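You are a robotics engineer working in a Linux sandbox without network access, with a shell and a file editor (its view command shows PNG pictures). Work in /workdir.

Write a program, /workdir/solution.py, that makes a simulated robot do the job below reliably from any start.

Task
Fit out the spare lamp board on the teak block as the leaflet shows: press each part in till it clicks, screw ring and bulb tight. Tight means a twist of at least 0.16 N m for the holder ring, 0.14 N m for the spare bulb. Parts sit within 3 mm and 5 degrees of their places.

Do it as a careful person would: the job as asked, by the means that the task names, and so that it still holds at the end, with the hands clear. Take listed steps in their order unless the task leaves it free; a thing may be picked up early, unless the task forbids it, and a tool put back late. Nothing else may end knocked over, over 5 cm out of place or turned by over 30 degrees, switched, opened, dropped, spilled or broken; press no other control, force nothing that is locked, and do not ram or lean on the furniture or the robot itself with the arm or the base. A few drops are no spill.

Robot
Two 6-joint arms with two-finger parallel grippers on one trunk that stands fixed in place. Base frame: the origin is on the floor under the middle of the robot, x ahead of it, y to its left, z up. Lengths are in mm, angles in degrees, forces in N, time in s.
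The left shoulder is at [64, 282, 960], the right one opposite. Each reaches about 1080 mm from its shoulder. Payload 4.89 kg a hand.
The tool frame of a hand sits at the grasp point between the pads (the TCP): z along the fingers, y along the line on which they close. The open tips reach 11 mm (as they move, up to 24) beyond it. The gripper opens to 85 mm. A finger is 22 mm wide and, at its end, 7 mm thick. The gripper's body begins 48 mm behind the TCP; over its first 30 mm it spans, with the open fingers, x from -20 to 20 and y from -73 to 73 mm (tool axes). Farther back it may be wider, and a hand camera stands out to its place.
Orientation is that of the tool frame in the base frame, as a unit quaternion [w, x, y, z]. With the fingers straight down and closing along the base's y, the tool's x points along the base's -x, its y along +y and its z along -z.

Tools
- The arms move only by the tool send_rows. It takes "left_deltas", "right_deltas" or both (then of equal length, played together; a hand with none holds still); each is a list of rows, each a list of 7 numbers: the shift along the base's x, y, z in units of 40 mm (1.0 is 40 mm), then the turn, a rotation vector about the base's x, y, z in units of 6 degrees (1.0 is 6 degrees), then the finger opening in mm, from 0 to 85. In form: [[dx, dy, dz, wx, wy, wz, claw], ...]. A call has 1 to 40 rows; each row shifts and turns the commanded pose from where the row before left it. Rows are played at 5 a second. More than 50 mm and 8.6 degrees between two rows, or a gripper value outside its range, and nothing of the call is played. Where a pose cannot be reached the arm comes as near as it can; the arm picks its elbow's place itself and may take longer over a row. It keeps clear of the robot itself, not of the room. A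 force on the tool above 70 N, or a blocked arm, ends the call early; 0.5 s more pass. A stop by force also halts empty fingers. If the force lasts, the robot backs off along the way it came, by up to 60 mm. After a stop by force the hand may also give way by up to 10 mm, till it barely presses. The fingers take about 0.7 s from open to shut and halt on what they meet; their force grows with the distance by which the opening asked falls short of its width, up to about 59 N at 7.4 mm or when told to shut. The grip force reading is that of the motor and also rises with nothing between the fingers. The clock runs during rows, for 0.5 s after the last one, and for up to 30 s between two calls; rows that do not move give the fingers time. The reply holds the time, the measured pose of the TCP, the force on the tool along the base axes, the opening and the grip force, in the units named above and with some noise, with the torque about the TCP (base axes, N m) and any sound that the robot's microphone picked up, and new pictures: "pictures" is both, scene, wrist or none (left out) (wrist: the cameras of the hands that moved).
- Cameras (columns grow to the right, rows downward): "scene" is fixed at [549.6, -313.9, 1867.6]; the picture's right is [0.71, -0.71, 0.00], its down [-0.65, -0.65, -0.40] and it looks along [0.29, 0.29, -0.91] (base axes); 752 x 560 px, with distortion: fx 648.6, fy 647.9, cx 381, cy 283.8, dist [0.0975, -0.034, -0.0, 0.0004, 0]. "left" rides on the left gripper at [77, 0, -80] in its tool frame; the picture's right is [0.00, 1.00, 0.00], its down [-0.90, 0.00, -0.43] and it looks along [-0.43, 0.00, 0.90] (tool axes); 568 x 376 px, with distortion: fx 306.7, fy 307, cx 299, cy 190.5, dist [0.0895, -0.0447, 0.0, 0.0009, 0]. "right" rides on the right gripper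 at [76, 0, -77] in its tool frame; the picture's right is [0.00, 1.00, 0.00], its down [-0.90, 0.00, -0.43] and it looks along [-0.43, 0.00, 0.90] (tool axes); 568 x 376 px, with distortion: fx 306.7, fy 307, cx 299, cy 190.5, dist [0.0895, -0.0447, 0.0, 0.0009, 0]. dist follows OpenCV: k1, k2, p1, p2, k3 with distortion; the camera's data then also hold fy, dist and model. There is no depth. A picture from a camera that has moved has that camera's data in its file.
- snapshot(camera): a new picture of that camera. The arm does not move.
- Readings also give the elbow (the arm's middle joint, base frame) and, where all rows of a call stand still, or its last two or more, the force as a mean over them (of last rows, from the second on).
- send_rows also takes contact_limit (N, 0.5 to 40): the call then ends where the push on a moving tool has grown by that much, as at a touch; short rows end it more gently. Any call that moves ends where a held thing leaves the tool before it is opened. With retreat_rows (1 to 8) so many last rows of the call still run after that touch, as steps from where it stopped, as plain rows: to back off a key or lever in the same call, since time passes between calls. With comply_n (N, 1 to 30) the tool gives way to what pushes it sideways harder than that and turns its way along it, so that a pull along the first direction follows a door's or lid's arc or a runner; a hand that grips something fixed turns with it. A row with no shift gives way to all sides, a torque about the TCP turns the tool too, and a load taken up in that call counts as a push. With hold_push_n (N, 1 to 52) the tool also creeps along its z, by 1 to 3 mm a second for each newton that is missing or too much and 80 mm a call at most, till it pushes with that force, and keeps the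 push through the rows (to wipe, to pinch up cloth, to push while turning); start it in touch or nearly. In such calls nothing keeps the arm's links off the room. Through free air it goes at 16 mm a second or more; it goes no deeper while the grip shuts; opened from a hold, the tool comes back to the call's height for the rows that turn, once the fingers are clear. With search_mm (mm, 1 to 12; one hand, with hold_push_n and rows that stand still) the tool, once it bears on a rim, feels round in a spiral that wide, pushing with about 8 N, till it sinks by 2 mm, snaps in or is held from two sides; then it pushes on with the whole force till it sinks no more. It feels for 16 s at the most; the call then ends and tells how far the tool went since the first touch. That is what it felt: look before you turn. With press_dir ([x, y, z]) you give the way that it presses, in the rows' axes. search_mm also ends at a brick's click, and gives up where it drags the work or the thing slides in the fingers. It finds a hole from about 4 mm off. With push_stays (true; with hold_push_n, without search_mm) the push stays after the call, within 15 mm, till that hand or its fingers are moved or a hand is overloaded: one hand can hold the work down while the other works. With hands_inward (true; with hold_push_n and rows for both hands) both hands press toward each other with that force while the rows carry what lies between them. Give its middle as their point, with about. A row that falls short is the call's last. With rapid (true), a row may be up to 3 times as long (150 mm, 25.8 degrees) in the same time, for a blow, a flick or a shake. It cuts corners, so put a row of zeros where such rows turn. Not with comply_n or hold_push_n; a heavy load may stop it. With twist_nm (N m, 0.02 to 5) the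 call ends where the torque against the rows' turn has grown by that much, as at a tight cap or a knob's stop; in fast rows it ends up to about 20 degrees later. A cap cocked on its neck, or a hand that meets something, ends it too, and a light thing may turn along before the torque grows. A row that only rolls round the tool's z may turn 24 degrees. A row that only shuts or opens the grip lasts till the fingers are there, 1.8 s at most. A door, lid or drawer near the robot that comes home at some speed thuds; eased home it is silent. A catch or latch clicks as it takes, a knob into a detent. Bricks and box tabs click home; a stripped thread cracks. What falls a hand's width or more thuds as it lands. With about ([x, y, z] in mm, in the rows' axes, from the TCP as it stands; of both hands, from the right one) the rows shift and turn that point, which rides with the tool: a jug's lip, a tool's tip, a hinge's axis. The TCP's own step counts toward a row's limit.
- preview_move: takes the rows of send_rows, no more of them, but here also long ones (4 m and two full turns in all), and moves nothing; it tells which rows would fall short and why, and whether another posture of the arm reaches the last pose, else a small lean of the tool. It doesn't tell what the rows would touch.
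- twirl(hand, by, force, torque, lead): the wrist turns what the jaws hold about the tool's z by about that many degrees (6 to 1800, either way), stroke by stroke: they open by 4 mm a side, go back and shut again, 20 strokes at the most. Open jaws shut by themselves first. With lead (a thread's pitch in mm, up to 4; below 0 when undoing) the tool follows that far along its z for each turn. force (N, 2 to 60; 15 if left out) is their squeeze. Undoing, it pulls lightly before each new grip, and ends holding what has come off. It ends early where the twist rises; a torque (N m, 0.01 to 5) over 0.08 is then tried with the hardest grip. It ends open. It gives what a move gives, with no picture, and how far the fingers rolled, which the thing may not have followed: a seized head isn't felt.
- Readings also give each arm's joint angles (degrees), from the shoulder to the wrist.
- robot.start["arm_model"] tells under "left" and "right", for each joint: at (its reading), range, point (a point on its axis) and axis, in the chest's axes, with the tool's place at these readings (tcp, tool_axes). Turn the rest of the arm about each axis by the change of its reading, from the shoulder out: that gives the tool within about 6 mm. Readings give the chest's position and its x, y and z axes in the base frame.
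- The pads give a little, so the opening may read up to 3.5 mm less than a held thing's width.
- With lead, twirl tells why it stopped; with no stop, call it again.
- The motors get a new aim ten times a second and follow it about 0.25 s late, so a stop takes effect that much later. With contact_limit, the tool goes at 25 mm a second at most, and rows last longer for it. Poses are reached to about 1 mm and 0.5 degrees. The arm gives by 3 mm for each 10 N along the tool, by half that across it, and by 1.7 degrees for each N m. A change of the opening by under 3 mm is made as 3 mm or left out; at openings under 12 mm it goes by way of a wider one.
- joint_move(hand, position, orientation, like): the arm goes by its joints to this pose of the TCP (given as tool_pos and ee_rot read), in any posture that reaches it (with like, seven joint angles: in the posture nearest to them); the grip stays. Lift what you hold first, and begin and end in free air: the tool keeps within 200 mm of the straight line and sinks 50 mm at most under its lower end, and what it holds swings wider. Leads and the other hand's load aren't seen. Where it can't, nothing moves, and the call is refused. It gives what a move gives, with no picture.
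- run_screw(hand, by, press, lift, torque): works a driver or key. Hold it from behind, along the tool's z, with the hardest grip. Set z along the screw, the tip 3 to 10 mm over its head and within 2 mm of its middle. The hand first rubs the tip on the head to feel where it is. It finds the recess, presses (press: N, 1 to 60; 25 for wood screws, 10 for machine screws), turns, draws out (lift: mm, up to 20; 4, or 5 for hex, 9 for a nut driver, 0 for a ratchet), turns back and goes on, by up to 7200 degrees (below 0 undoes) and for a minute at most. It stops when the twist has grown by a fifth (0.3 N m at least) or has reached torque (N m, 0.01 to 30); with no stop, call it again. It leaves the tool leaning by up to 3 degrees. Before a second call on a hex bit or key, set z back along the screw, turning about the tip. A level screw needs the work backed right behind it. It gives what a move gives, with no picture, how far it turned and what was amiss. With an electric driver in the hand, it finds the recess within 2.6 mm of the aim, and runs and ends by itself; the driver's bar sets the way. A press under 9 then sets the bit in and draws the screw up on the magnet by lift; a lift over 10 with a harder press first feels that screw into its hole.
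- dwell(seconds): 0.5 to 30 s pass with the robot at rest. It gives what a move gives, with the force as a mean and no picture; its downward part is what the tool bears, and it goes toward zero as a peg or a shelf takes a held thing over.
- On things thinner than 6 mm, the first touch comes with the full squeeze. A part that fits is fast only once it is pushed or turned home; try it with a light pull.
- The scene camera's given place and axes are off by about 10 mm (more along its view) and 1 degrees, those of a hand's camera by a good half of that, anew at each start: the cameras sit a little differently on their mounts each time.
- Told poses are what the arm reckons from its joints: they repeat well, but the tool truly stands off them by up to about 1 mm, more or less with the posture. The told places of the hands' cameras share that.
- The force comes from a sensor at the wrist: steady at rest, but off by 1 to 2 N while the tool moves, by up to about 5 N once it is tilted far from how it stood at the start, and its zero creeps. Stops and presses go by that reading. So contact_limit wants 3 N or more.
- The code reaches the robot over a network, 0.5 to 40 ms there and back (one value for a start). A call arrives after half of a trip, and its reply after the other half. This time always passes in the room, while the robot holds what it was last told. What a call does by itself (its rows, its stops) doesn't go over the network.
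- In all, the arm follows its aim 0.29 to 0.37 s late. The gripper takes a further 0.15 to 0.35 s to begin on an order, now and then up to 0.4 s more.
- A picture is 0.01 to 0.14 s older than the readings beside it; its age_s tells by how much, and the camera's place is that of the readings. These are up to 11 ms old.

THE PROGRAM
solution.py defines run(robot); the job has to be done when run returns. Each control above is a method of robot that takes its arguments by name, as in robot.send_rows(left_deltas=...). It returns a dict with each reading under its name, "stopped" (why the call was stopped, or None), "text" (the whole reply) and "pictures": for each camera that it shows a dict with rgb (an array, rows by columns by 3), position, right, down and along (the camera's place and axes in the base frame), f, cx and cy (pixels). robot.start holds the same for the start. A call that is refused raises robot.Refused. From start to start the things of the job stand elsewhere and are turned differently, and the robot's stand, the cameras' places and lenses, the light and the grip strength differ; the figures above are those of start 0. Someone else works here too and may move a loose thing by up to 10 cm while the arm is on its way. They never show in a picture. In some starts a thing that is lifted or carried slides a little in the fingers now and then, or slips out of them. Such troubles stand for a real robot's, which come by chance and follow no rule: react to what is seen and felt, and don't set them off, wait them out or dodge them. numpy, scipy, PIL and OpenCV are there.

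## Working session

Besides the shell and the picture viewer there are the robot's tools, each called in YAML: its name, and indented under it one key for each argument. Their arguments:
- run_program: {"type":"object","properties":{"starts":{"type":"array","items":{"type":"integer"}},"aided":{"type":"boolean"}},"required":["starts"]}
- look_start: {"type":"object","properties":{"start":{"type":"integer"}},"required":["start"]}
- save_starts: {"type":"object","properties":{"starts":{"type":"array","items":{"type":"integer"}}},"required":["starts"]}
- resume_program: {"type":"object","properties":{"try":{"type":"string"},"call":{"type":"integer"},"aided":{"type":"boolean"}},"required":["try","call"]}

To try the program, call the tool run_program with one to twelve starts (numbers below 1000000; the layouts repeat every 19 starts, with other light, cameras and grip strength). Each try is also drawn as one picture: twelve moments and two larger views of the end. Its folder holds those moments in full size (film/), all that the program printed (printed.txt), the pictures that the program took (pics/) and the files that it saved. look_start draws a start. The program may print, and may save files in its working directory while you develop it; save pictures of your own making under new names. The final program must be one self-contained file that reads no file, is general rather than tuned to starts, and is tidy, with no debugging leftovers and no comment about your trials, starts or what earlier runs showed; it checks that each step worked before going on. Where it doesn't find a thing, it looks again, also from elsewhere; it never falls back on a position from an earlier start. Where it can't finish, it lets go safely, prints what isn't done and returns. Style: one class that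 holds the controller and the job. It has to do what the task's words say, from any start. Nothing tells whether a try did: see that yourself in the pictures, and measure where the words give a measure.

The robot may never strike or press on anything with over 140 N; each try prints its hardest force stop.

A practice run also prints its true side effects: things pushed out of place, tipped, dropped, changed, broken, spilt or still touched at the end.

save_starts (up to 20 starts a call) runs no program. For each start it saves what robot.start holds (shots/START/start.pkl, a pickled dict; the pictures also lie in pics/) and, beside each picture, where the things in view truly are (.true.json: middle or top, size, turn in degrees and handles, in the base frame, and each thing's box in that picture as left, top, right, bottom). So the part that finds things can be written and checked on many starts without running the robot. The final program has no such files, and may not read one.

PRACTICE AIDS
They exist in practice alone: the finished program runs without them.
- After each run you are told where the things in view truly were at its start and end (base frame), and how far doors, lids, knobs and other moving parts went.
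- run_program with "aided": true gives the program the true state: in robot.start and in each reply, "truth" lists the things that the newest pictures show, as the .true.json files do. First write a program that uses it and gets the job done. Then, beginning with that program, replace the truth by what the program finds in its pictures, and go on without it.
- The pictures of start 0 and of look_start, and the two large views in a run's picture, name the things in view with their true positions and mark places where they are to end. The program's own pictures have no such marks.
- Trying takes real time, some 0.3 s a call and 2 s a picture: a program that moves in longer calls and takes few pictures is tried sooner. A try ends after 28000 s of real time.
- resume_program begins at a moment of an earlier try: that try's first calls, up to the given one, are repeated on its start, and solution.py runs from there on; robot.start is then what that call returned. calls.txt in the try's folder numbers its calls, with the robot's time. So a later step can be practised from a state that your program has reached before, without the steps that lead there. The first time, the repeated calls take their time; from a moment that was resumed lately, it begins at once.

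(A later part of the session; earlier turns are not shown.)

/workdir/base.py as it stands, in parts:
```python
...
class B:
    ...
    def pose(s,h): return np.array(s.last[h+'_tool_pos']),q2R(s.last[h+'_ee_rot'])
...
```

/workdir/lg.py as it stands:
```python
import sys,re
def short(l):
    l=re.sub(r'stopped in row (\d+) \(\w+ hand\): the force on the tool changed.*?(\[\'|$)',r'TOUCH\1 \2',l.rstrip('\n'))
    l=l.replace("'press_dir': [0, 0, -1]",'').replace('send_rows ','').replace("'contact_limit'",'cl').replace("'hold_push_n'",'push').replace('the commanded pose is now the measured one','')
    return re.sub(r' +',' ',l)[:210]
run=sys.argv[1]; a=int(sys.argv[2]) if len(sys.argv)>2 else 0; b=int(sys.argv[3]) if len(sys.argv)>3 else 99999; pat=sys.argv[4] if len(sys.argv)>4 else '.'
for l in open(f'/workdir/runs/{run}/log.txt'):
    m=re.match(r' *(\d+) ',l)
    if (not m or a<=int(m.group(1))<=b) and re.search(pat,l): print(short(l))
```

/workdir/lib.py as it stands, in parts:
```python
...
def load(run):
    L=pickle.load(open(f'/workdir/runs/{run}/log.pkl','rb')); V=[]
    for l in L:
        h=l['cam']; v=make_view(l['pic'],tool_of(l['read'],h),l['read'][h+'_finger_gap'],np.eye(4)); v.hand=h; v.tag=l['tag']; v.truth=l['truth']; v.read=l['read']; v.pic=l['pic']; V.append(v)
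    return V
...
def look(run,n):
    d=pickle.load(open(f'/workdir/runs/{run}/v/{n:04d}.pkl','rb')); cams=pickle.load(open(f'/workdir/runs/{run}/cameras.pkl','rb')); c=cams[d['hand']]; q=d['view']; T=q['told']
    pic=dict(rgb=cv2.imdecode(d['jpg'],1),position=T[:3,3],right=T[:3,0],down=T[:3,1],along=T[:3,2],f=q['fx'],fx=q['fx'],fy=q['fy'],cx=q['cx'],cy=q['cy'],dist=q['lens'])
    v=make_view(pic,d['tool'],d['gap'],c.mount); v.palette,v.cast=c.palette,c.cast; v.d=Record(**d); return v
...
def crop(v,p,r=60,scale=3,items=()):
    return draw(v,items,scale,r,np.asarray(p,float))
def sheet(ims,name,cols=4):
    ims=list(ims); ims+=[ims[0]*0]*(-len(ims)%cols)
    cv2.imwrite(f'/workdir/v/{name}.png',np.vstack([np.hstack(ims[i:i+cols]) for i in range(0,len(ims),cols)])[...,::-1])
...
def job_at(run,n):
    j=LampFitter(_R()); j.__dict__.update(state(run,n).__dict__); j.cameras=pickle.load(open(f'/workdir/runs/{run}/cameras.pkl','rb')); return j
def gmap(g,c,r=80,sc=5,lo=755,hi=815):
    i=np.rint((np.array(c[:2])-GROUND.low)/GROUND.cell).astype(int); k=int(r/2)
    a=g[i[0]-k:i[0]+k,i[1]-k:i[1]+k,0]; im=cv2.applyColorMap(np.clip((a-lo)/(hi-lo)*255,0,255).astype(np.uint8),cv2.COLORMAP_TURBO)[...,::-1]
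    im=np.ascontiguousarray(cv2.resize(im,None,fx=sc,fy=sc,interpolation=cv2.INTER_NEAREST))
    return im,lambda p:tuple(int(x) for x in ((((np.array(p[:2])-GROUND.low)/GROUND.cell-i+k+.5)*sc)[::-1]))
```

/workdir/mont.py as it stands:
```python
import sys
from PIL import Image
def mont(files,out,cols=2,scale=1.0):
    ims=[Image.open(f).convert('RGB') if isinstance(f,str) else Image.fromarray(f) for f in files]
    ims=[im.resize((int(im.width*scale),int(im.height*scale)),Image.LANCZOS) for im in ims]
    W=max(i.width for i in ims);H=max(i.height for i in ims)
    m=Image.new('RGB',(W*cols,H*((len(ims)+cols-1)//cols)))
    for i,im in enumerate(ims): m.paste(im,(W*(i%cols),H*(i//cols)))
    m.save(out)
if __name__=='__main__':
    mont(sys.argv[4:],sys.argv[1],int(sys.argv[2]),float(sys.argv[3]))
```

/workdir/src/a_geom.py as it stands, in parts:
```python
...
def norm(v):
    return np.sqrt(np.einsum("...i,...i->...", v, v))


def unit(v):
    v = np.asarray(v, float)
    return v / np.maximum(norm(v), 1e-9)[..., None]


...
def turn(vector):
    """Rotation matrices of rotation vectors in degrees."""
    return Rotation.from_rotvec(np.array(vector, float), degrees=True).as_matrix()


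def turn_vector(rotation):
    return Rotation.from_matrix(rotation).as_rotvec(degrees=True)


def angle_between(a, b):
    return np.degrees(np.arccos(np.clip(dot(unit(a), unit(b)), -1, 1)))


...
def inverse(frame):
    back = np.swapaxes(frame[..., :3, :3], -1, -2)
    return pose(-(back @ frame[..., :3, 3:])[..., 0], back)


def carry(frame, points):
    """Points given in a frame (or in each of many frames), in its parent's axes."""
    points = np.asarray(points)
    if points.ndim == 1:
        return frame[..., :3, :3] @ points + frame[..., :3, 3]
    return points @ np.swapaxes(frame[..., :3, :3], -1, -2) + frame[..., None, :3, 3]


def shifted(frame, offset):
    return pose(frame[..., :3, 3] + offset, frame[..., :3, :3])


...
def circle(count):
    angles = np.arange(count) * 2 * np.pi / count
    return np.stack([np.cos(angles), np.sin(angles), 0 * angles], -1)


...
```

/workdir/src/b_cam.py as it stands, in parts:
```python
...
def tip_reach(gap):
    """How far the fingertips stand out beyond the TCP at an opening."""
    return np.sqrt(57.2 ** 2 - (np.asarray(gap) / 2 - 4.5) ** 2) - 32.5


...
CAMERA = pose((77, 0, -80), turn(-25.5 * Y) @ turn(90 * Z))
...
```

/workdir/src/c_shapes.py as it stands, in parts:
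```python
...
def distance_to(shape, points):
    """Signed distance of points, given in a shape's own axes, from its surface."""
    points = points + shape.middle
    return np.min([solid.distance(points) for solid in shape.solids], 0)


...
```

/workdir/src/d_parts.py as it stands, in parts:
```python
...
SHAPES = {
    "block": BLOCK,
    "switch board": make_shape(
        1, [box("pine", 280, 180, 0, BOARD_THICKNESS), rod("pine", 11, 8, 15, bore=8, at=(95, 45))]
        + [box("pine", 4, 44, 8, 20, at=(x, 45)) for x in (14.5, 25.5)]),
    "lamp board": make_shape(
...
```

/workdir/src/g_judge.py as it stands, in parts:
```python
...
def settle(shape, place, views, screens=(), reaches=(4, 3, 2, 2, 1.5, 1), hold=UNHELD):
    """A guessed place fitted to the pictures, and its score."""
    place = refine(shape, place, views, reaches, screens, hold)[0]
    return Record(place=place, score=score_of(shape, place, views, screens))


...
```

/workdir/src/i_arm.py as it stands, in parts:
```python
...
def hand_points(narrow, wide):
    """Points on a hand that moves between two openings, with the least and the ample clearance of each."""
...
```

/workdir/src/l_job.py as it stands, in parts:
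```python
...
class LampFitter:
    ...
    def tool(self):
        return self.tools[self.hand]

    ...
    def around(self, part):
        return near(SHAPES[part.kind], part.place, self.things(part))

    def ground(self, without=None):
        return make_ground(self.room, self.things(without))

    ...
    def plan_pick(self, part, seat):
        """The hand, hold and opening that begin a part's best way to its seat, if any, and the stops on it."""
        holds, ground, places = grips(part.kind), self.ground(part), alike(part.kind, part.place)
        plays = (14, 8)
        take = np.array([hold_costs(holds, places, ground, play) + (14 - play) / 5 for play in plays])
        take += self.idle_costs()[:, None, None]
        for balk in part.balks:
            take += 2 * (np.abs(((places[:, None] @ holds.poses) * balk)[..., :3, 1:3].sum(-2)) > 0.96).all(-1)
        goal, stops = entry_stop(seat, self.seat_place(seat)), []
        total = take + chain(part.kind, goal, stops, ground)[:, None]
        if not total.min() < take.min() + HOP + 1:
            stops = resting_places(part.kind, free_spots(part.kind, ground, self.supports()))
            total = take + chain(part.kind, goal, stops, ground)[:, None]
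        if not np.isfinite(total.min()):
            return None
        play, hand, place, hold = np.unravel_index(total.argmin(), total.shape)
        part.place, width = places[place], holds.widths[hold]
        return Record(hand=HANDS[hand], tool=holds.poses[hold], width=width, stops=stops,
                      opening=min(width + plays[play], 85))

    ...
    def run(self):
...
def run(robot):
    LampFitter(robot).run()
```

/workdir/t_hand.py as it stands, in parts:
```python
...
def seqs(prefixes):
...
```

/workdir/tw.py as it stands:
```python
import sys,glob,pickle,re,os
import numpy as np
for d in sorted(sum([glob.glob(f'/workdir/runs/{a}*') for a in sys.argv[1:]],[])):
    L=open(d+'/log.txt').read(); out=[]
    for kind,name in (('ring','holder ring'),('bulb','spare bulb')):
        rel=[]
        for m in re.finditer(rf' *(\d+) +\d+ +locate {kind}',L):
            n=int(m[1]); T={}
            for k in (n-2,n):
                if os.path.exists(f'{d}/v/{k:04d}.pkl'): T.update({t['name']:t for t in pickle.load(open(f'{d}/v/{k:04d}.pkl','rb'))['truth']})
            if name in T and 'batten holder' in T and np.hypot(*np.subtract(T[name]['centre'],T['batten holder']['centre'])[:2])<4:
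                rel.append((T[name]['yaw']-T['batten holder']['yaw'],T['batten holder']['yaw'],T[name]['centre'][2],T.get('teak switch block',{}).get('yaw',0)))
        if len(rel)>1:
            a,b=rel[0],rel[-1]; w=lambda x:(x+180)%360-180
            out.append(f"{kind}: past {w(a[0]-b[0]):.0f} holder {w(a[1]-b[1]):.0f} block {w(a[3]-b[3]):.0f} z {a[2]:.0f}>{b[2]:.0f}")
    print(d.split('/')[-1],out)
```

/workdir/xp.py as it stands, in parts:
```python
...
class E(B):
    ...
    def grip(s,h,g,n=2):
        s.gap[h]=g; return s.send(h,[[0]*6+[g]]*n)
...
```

run_program:
  starts: [38,39,40,42,45,47,56]
  aided: true

```text
start 38: the program ran to its end; ended at 1428 s after 633 calls; force stops 0; side effects: none; picture: runs/017_start38/film.png
truly, at the start (base frame, mm): teak switch block middle [862.0, -60.0, 778.0], turned -178.0 degrees; switch insert middle [891.0, 338.0, 780.0], turned 150.0 degrees; switch insert middle [776.0, 353.0, 780.0], turned -26.0 degrees; switch insert middle [731.0, 470.0, 772.0], turned 178.0 degrees; fan regulator middle [794.0, 214.0, 786.0], turned 41.0 degrees; regulator cap middle [831.0, 315.0, 777.0], turned -140.0 degrees; fuse base middle [799.0, 473.0, 775.0], turned -27.0 degrees; fuse carrier middle [917.0, 423.0, 771.0], turned -149.0 degrees; pilot lens middle [865.0, 180.0, 784.0], turned -90.0 degrees; socket insert middle [810.0, -233.0, 785.0], turned -155.0 degrees; two pin adaptor middle [798.0, -394.0, 782.0], turned -5.0 degrees; batten holder middle [925.0, -200.0, 785.0], turned 105.0 degrees; holder ring middle [846.0, -319.0, 777.0], turned -89.0 degrees; spare bulb middle [928.0, -436.0, 785.0], turned -161.0 degrees; lamp parts board middle [851.0, -319.0, 773.0], turned -89.0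 degrees; switch parts board middle [820.0, 275.0, 770.0], turned -90.0 degrees
truly, at the end (base frame, mm): teak switch block middle [862.0, -59.0, 778.0], turned -178.0 degrees; switch insert middle [883.0, -19.0, 796.0], turned -179.0 degrees; switch insert middle [923.0, -18.0, 796.0], turned -177.0 degrees; switch insert middle [963.0, -16.0, 796.0], turned -177.0 degrees; fan regulator middle [833.0, -21.0, 799.0], turned 2.0 degrees; regulator cap middle [833.0, -21.0, 816.0], turned -96.0 degrees; fuse base middle [913.0, -95.0, 796.0], turned -177.0 degrees; fuse carrier middle [913.0, -94.0, 816.0], turned -177.0 degrees; pilot lens middle [966.0, -93.0, 798.0], turned -79.0 degrees; socket insert middle [770.0, -23.0, 797.0], turned 2.0 degrees; two pin adaptor middle [771.0, -23.0, 822.0], turned -178.0 degrees; batten holder middle [828.0, -98.0, 806.0], turned -95.0 degrees; holder ring middle [828.0, -98.0, 813.0], turned -76.0 degrees; spare bulb middle [828.0, -98.0, 858.0], turned -174.0 degrees
truly, parts that move: far lid corner tab turns from 90 (shut) to 0 (open) degrees: -0 at the start, -0 to -0 on the way, -0 at the end; near front hook tab turns from 90 (shut) to 0 (open) degrees: 36 at the start, -0 to 36 on the way, -0 at the end; tuck flap turns from 90 (shut) to 0 (open) degrees: 0 at the start, 0 to 0 on the way, 0 at the end; near lid corner tab turns from 90 (shut) to 0 (open) degrees: 0 at the start, 0 to 0 on the way, 0 at the end; far lid corner tab turns from 90 (shut) to 0 (open) degrees: -0 at the start, -0 to -0 on the way, -0 at the end; far lid corner tab turns from 90 (shut) to 0 (open) degrees: 0 at the start, 0 to 0 on the way, 0 at the end

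start 39: the program ran to its end; ended at 1349 s after 627 calls; force stops 0; side effects: none; picture: runs/017_start39/film.png
truly, at the start (base frame, mm): teak switch block middle [804.0, -90.0, 778.0], turned 86.0 degrees; switch insert middle [774.0, 405.0, 772.0], turned 38.0 degrees; switch insert middle [692.0, 354.0, 780.0], turned -49.0 degrees; switch insert middle [704.0, 296.0, 780.0], turned 101.0 degrees; fan regulator middle [667.0, 142.0, 783.0], turned 175.0 degrees; regulator cap middle [802.0, 304.0, 777.0], turned -104.0 degrees; fuse base middle [830.0, 247.0, 783.0], turned 85.0 degrees; fuse carrier middle [881.0, 358.0, 774.0], turned 9.0 degrees; pilot lens middle [717.0, 88.0, 779.0], turned -11.0 degrees; socket insert middle [732.0, -304.0, 785.0], turned -59.0 degrees; two pin adaptor middle [701.0, -403.0, 782.0], turned 180.0 degrees; batten holder middle [823.0, -289.0, 790.0], turned -161.0 degrees; holder ring middle [778.0, -458.0, 775.0], turned 76.0 degrees; spare bulb middle [875.0, -410.0, 818.0], turned -97.0 degrees; switch parts board middle [770.0, 225.0, 770.0], turned -90.0 degrees; lamp parts board middle [811.0, -354.0, 773.0], turned -97.0 degrees
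truly, at the end (base frame, mm): teak switch block middle [803.0, -91.0, 778.0], turned 86.0 degrees; switch insert middle [840.0, -117.0, 796.0], turned 86.0 degrees; switch insert middle [834.0, -197.0, 796.0], turned 87.0 degrees; switch insert middle [837.0, -157.0, 796.0], turned 86.0 degrees; fan regulator middle [844.0, -67.0, 799.0], turned -94.0 degrees; regulator cap middle [844.0, -67.0, 816.0], turned -142.0 degrees; fuse base middle [761.0, -138.0, 796.0], turned 86.0 degrees; fuse carrier middle [761.0, -138.0, 816.0], turned -94.0 degrees; pilot lens middle [757.0, -191.0, 798.0], turned -179.0 degrees; socket insert middle [848.0, -4.0, 797.0], turned -94.0 degrees; two pin adaptor middle [848.0, -4.0, 822.0], turned 86.0 degrees; batten holder middle [767.0, -53.0, 806.0], turned -53.0 degrees; holder ring middle [767.0, -53.0, 813.0], turned 60.0 degrees; spare bulb middle [767.0, -53.0, 858.0], turned -101.0 degrees
truly, parts that move: near front hook tab turns from 90 (shut) to 0 (open) degrees: -0 at the start, -0 to 36 on the way, 36 at the end; far lid corner tab turns from 90 (shut) to 0 (open) degrees: -0 at the start, -0 to -0 on the way, -0 at the end; near lid corner tab turns from 90 (shut) to 0 (open) degrees: 0 at the start, 0 to 0 on the way, 0 at the end; tuck flap turns from 90 (shut) to 0 (open) degrees: 0 at the start, 0 to 0 on the way, 0 at the end; far lid corner tab turns from 90 (shut) to 0 (open) degrees: -0 at the start, -0 to -0 on the way, -0 at the end; far lid corner tab turns from 90 (shut) to 0 (open) degrees: 0 at the start, 0 to 0 on the way, 0 at the end

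start 40: the program ran to its end; ended at 1472 s after 677 calls; force stops 0; side effects: none; picture: runs/017_start40/film.png
truly, at the start (base frame, mm): teak switch block middle [749.0, 3.0, 778.0], turned 35.0 degrees; switch insert middle [675.0, 391.0, 780.0], turned 40.0 degrees; switch insert middle [651.0, 312.0, 780.0], turned 119.0 degrees; switch insert middle [795.0, 328.0, 780.0], turned -130.0 degrees; fan regulator middle [667.0, 190.0, 786.0], turned -73.0 degrees; regulator cap middle [643.0, 477.0, 773.0], turned 139.0 degrees; fuse base middle [795.0, 509.0, 775.0], turned -133.0 degrees; fuse carrier middle [747.0, 376.0, 779.0], turned 109.0 degrees; pilot lens middle [788.0, 254.0, 779.0], turned -10.0 degrees; socket insert middle [661.0, -205.0, 785.0], turned -68.0 degrees; two pin adaptor middle [635.0, -353.0, 782.0], turned 25.0 degrees; batten holder middle [771.0, -191.0, 790.0], turned 110.0 degrees; holder ring middle [735.0, -334.0, 777.0], turned -69.0 degrees; spare bulb middle [836.0, -380.0, 788.0], turned -174.0 degrees; switch parts board middle [720.0, 325.0, 770.0], turned -90.0 degrees; lamp parts board middle [735.0, -282.0, 773.0], turned -85.0 degrees
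truly, at the end (base frame, mm): teak switch block middle [749.0, 2.0, 778.0], turned 35.0 degrees; switch insert middle [720.0, -66.0, 796.0], turned 34.0 degrees; switch insert middle [687.0, -89.0, 796.0], turned 36.0 degrees; switch insert middle [753.0, -43.0, 796.0], turned 34.0 degrees; fan regulator middle [794.0, -14.0, 799.0], turned 36.0 degrees; regulator cap middle [794.0, -14.0, 816.0], turned 113.0 degrees; fuse base middle [687.0, 5.0, 796.0], turned -145.0 degrees; fuse carrier middle [687.0, 4.0, 816.0], turned -145.0 degrees; pilot lens middle [643.0, -26.0, 798.0], turned -107.0 degrees; socket insert middle [846.0, 22.0, 797.0], turned -145.0 degrees; two pin adaptor middle [846.0, 22.0, 822.0], turned 35.0 degrees; batten holder middle [756.0, 54.0, 806.0], turned -160.0 degrees; holder ring middle [756.0, 54.0, 813.0], turned -11.0 degrees; spare bulb middle [756.0, 54.0, 858.0], turned 139.0 degrees
truly, parts that move: far lid corner tab turns from 90 (shut) to 0 (open) degrees: -0 at the start, -0 to -0 on the way, -0 at the end; near front hook tab turns from 90 (shut) to 0 (open) degrees: 36 at the start, 36 to 36 on the way, 36 at the end; near front hook tab turns from 90 (shut) to 0 (open) degrees: -0 at the start, -0 to -0 on the way, -0 at the end; near front hook tab turns from 90 (shut) to 0 (open) degrees: 36 at the start, 36 to 36 on the way, 36 at the end; near lid corner tab turns from 90 (shut) to 0 (open) degrees: 0 at the start, 0 to 0 on the way, 0 at the end; tuck flap turns from 90 (shut) to 0 (open) degrees: 0 at the start, 0 to 0 on the way, 0 at the end; far lid corner tab turns from 90 (shut) to 0 (open) degrees: 0 at the start, 0 to 0 on the way, 0 at the end; far lid corner tab turns from 90 (shut) to 0 (open) degrees: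 -0 at the start, -0 to -0 on the way, -0 at the end

start 42: the program ran to its end; ended at 1227 s after 592 calls; force stops 0; side effects: none; picture: runs/017_start42/film.png
truly, at the start (base frame, mm): teak switch block middle [849.0, 6.0, 778.0], turned -100.0 degrees; switch insert middle [730.0, 480.0, 777.0], turned 141.0 degrees; switch insert middle [725.0, 392.0, 780.0], turned -115.0 degrees; switch insert middle [859.0, 511.0, 772.0], turned 157.0 degrees; fan regulator middle [762.0, 258.0, 786.0], turned -88.0 degrees; regulator cap middle [680.0, 502.0, 769.0], turned 5.0 degrees; fuse base middle [815.0, 370.0, 783.0], turned -90.0 degrees; fuse carrier middle [815.0, 305.0, 784.0], turned -90.0 degrees; pilot lens middle [872.0, 231.0, 772.0], turned 1.0 degrees; socket insert middle [713.0, -184.0, 785.0], turned -102.0 degrees; two pin adaptor middle [694.0, -340.0, 780.0], turned -164.0 degrees; batten holder middle [852.0, -202.0, 790.0], turned -165.0 degrees; holder ring middle [792.0, -352.0, 777.0], turned 75.0 degrees; spare bulb middle [883.0, -330.0, 818.0], turned -93.0 degrees; switch parts board middle [770.0, 325.0, 770.0], turned -90.0 degrees; lamp parts board middle [816.0, -278.0, 773.0], turned -93.0 degrees
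truly, at the end (base frame, mm): teak switch block middle [849.0, 5.0, 778.0], turned -100.0 degrees; switch insert middle [814.0, 34.0, 796.0], turned -100.0 degrees; switch insert middle [829.0, 113.0, 796.0], turned -99.0 degrees; switch insert middle [821.0, 74.0, 796.0], turned -100.0 degrees; fan regulator middle [805.0, -15.0, 799.0], turned 80.0 degrees; regulator cap middle [805.0, -15.0, 816.0], turned -44.0 degrees; fuse base middle [895.0, 47.0, 796.0], turned -100.0 degrees; fuse carrier middle [896.0, 47.0, 816.0], turned -100.0 degrees; pilot lens middle [904.0, 100.0, 798.0], turned 79.0 degrees; socket insert middle [794.0, -77.0, 797.0], turned -101.0 degrees; two pin adaptor middle [794.0, -76.0, 822.0], turned 79.0 degrees; batten holder middle [880.0, -36.0, 806.0], turned -19.0 degrees; holder ring middle [880.0, -36.0, 813.0], turned 145.0 degrees; spare bulb middle [880.0, -36.0, 858.0], turned -103.0 degrees
truly, parts that move: near front hook tab turns from 90 (shut) to 0 (open) degrees: -0 at the start, -0 to 36 on the way, 36 at the end; far lid corner tab turns from 90 (shut) to 0 (open) degrees: -0 at the start, -0 to -0 on the way, -0 at the end; far lid corner tab turns from 90 (shut) to 0 (open) degrees: 0 at the start, 0 to 0 on the way, 0 at the end; far lid corner tab turns from 90 (shut) to 0 (open) degrees: -0 at the start, -0 to -0 on the way, -0 at the end; near lid corner tab turns from 90 (shut) to 0 (open) degrees: 0 at the start, 0 to 0 on the way, 0 at the end; tuck flap turns from 90 (shut) to 0 (open) degrees: 0 at the start, 0 to 0 on the way, 0 at the end

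start 45: the program ran to its end; ended at 1308 s after 647 calls; force stops 0; side effects: none; picture: runs/017_start45/film.png
truly, at the start (base frame, mm): teak switch block middle [824.0, 23.0, 778.0], turned 6.0 degrees; switch insert middle [731.0, 469.0, 780.0], turned -173.0 degrees; switch insert middle [749.0, 573.0, 772.0], turned -96.0 degrees; switch insert middle [689.0, 358.0, 780.0], turned -132.0 degrees; fan regulator middle [673.0, 230.0, 783.0], turned -100.0 degrees; regulator cap middle [857.0, 565.0, 769.0], turned 11.0 degrees; fuse base middle [844.0, 421.0, 783.0], turned 27.0 degrees; fuse carrier middle [667.0, 431.0, 776.0], turned -176.0 degrees; pilot lens middle [848.0, 278.0, 779.0], turned 129.0 degrees; socket insert middle [699.0, -223.0, 785.0], turned -72.0 degrees; two pin adaptor middle [733.0, -299.0, 782.0], turned -74.0 degrees; batten holder middle [846.0, -138.0, 790.0], turned -78.0 degrees; holder ring middle [787.0, -201.0, 777.0], turned -78.0 degrees; spare bulb middle [790.0, -297.0, 789.0], turned -165.0 degrees; lamp parts board middle [791.0, -200.0, 773.0], turned -78.0 degrees; switch parts board middle [772.0, 369.0, 770.0], turned -86.0 degrees
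truly, at the end (base frame, mm): teak switch block middle [825.0, 24.0, 778.0], turned 6.0 degrees; switch insert middle [726.0, -26.0, 796.0], turned 6.0 degrees; switch insert middle [766.0, -21.0, 796.0], turned 6.0 degrees; switch insert middle [806.0, -17.0, 796.0], turned 5.0 degrees; fan regulator middle [856.0, -12.0, 799.0], turned 6.0 degrees; regulator cap middle [856.0, -12.0, 816.0], turned -100.0 degrees; fuse base middle [771.0, 56.0, 796.0], turned 6.0 degrees; fuse carrier middle [771.0, 56.0, 816.0], turned -174.0 degrees; pilot lens middle [718.0, 51.0, 798.0], turned -122.0 degrees; socket insert middle [918.0, -6.0, 797.0], turned 6.0 degrees; two pin adaptor middle [919.0, -6.0, 822.0], turned -174.0 degrees; batten holder middle [856.0, 65.0, 806.0], turned 32.0 degrees; holder ring middle [856.0, 65.0, 813.0], turned -113.0 degrees; spare bulb middle [856.0, 65.0, 858.0], turned -101.0 degrees
truly, parts that move: far lid corner tab turns from 90 (shut) to 0 (open) degrees: -0 at the start, -0 to -0 on the way, -0 at the end; near front hook tab turns from 90 (shut) to 0 (open) degrees: 36 at the start, -0 to 36 on the way, -0 at the end; tuck flap turns from 90 (shut) to 0 (open) degrees: 0 at the start, 0 to 0 on the way, 0 at the end; near lid corner tab turns from 90 (shut) to 0 (open) degrees: 0 at the start, 0 to 0 on the way, 0 at the end; near lid corner tab turns from 90 (shut) to 0 (open) degrees: 0 at the start, 0 to 0 on the way, 0 at the end; near lid corner tab turns from 90 (shut) to 0 (open) degrees: 0 at the start, 0 to 0 on the way, 0 at the end; far lid corner tab turns from 90 (shut) to 0 (open) degrees: 0 at the start, 0 to 0 on the way, 0 at the end; far lid corner tab turns from 90 (shut) to 0 (open) degrees: -0 at the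 start, -0 to -0 on the way, -0 at the end

start 47: the program ran to its end; ended at 1206 s after 584 calls; force stops 0; side effects: none; picture: runs/017_start47/film.png
truly, at the start (base frame, mm): teak switch block middle [694.0, -19.0, 778.0], turned -160.0 degrees; switch insert middle [647.0, 241.0, 780.0], turned 82.0 degrees; switch insert middle [592.0, 413.0, 780.0], turned -31.0 degrees; switch insert middle [701.0, 470.0, 772.0], turned -88.0 degrees; fan regulator middle [755.0, 141.0, 786.0], turned -128.0 degrees; regulator cap middle [708.0, 408.0, 777.0], turned 11.0 degrees; fuse base middle [659.0, 322.0, 783.0], turned -5.0 degrees; fuse carrier middle [596.0, 351.0, 779.0], turned 174.0 degrees; pilot lens middle [678.0, 141.0, 779.0], turned 139.0 degrees; socket insert middle [617.0, -321.0, 785.0], turned 64.0 degrees; two pin adaptor middle [582.0, -403.0, 780.0], turned -114.0 degrees; batten holder middle [795.0, -244.0, 790.0], turned -2.0 degrees; holder ring middle [592.0, -233.0, 775.0], turned 82.0 degrees; spare bulb middle [655.0, -406.0, 791.0], turned 116.0 degrees; lamp parts board middle [700.0, -320.0, 773.0], turned -90.0 degrees; switch parts board middle [670.0, 275.0, 770.0], turned -90.0 degrees
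truly, at the end (base frame, mm): teak switch block middle [693.0, -22.0, 778.0], turned -160.0 degrees; switch insert middle [739.0, 36.0, 796.0], turned -160.0 degrees; switch insert middle [777.0, 50.0, 796.0], turned -161.0 degrees; switch insert middle [702.0, 22.0, 796.0], turned -160.0 degrees; fan regulator middle [655.0, 5.0, 799.0], turned -161.0 degrees; regulator cap middle [655.0, 5.0, 816.0], turned -45.0 degrees; fuse base middle [753.0, -41.0, 796.0], turned -161.0 degrees; fuse carrier middle [753.0, -41.0, 816.0], turned -161.0 degrees; pilot lens middle [803.0, -23.0, 798.0], turned 75.0 degrees; socket insert middle [595.0, -17.0, 797.0], turned 19.0 degrees; two pin adaptor middle [595.0, -17.0, 822.0], turned 19.0 degrees; batten holder middle [673.0, -70.0, 806.0], turned -46.0 degrees; holder ring middle [673.0, -70.0, 813.0], turned -58.0 degrees; spare bulb middle [673.0, -70.0, 858.0], turned 56.0 degrees; yellow t-shirt middle [678.0, 644.0, 792.0], its own corners (two of the hem, then the upper outer ends) [[599.0, 639.0, 761.0], [671.0, 649.0, 761.0], [728.0, 546.0, 761.0], [623.0, 721.0, 761.0]], the middle of its top edge [761.0, 622.0, 765.0], 20% lying open
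truly, parts that move: near front hook tab turns from 90 (shut) to 0 (open) degrees: -0 at the start, -0 to 36 on the way, 36 at the end; far lid corner tab turns from 90 (shut) to 0 (open) degrees: 0 at the start, 0 to 0 on the way, -0 at the end; near front hook tab turns from 90 (shut) to 0 (open) degrees: -0 at the start, -0 to -0 on the way, -0 at the end; near front hook tab turns from 90 (shut) to 0 (open) degrees: 18 at the start, 18 to 18 on the way, 18 at the end; near lid corner tab turns from 90 (shut) to 0 (open) degrees: 0 at the start, 0 to 0 on the way, 0 at the end; tuck flap turns from 90 (shut) to 0 (open) degrees: 0 at the start, 0 to 0 on the way, 0 at the end; far lid corner tab turns from 90 (shut) to 0 (open) degrees: 0 at the start, 0 to 0 on the way, 0 at the end; far lid corner tab turns from 90 (shut) to 0 (open) degrees: -0 at the start, -0 to -0 on the way, -0 at the end

start 56: the program ran to its end; ended at 1381 s after 654 calls; force stops 0; side effects: none; picture: runs/017_start56/film.png
truly, at the start (base frame, mm): teak switch block middle [858.0, -34.0, 778.0], turned -97.0 degrees; switch insert middle [809.0, 459.0, 772.0], turned -11.0 degrees; switch insert middle [755.0, 460.0, 772.0], turned -1.0 degrees; switch insert middle [918.0, 473.0, 772.0], turned 144.0 degrees; fan regulator middle [776.0, 198.0, 786.0], turned -116.0 degrees; regulator cap middle [773.0, 340.0, 777.0], turned -77.0 degrees; fuse base middle [836.0, 315.0, 783.0], turned 83.0 degrees; fuse carrier middle [924.0, 291.0, 776.0], turned 0.0 degrees; pilot lens middle [784.0, 136.0, 779.0], turned 23.0 degrees; socket insert middle [757.0, -326.0, 785.0], turned 77.0 degrees; two pin adaptor middle [761.0, -433.0, 782.0], turned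 179.0 degrees; batten holder middle [899.0, -244.0, 790.0], turned -90.0 degrees; holder ring middle [829.0, -415.0, 777.0], turned -83.0 degrees; spare bulb middle [912.0, -376.0, 818.0], turned -83.0 degrees; switch parts board middle [820.0, 275.0, 770.0], turned -90.0 degrees; lamp parts board middle [836.0, -337.0, 773.0], turned -83.0 degrees
truly, at the end (base frame, mm): teak switch block middle [855.0, -35.0, 778.0], turned -98.0 degrees; switch insert middle [820.0, -7.0, 796.0], turned -99.0 degrees; switch insert middle [826.0, 33.0, 796.0], turned -98.0 degrees; switch insert middle [832.0, 73.0, 796.0], turned -99.0 degrees; fan regulator middle [813.0, -56.0, 799.0], turned -98.0 degrees; regulator cap middle [813.0, -56.0, 816.0], turned 69.0 degrees; fuse base middle [900.0, 9.0, 796.0], turned 82.0 degrees; fuse carrier middle [899.0, 9.0, 816.0], turned 82.0 degrees; pilot lens middle [908.0, 61.0, 798.0], turned -142.0 degrees; socket insert middle [804.0, -118.0, 797.0], turned 82.0 degrees; two pin adaptor middle [804.0, -118.0, 822.0], turned -98.0 degrees; batten holder middle [888.0, -75.0, 806.0], turned 72.0 degrees; holder ring middle [888.0, -75.0, 813.0], turned -152.0 degrees; spare bulb middle [888.0, -75.0, 858.0], turned -111.0 degrees
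truly, parts that move: far lid corner tab turns from 90 (shut) to 0 (open) degrees: -0 at the start, -0 to -0 on the way, -0 at the end; near lid corner tab turns from 90 (shut) to 0 (open) degrees: 0 at the start, 0 to 0 on the way, 0 at the end; near front hook tab turns from 90 (shut) to 0 (open) degrees: 36 at the start, 36 to 36 on the way, 36 at the end; far lid corner tab turns from 90 (shut) to 0 (open) degrees: 0 at the start, 0 to 0 on the way, 0 at the end; far lid corner tab turns from 90 (shut) to 0 (open) degrees: -0 at the start, -0 to -0 on the way, -0 at the end; tuck flap turns from 90 (shut) to 0 (open) degrees: 0 at the start, 0 to 0 on the way, 0 at the end
```

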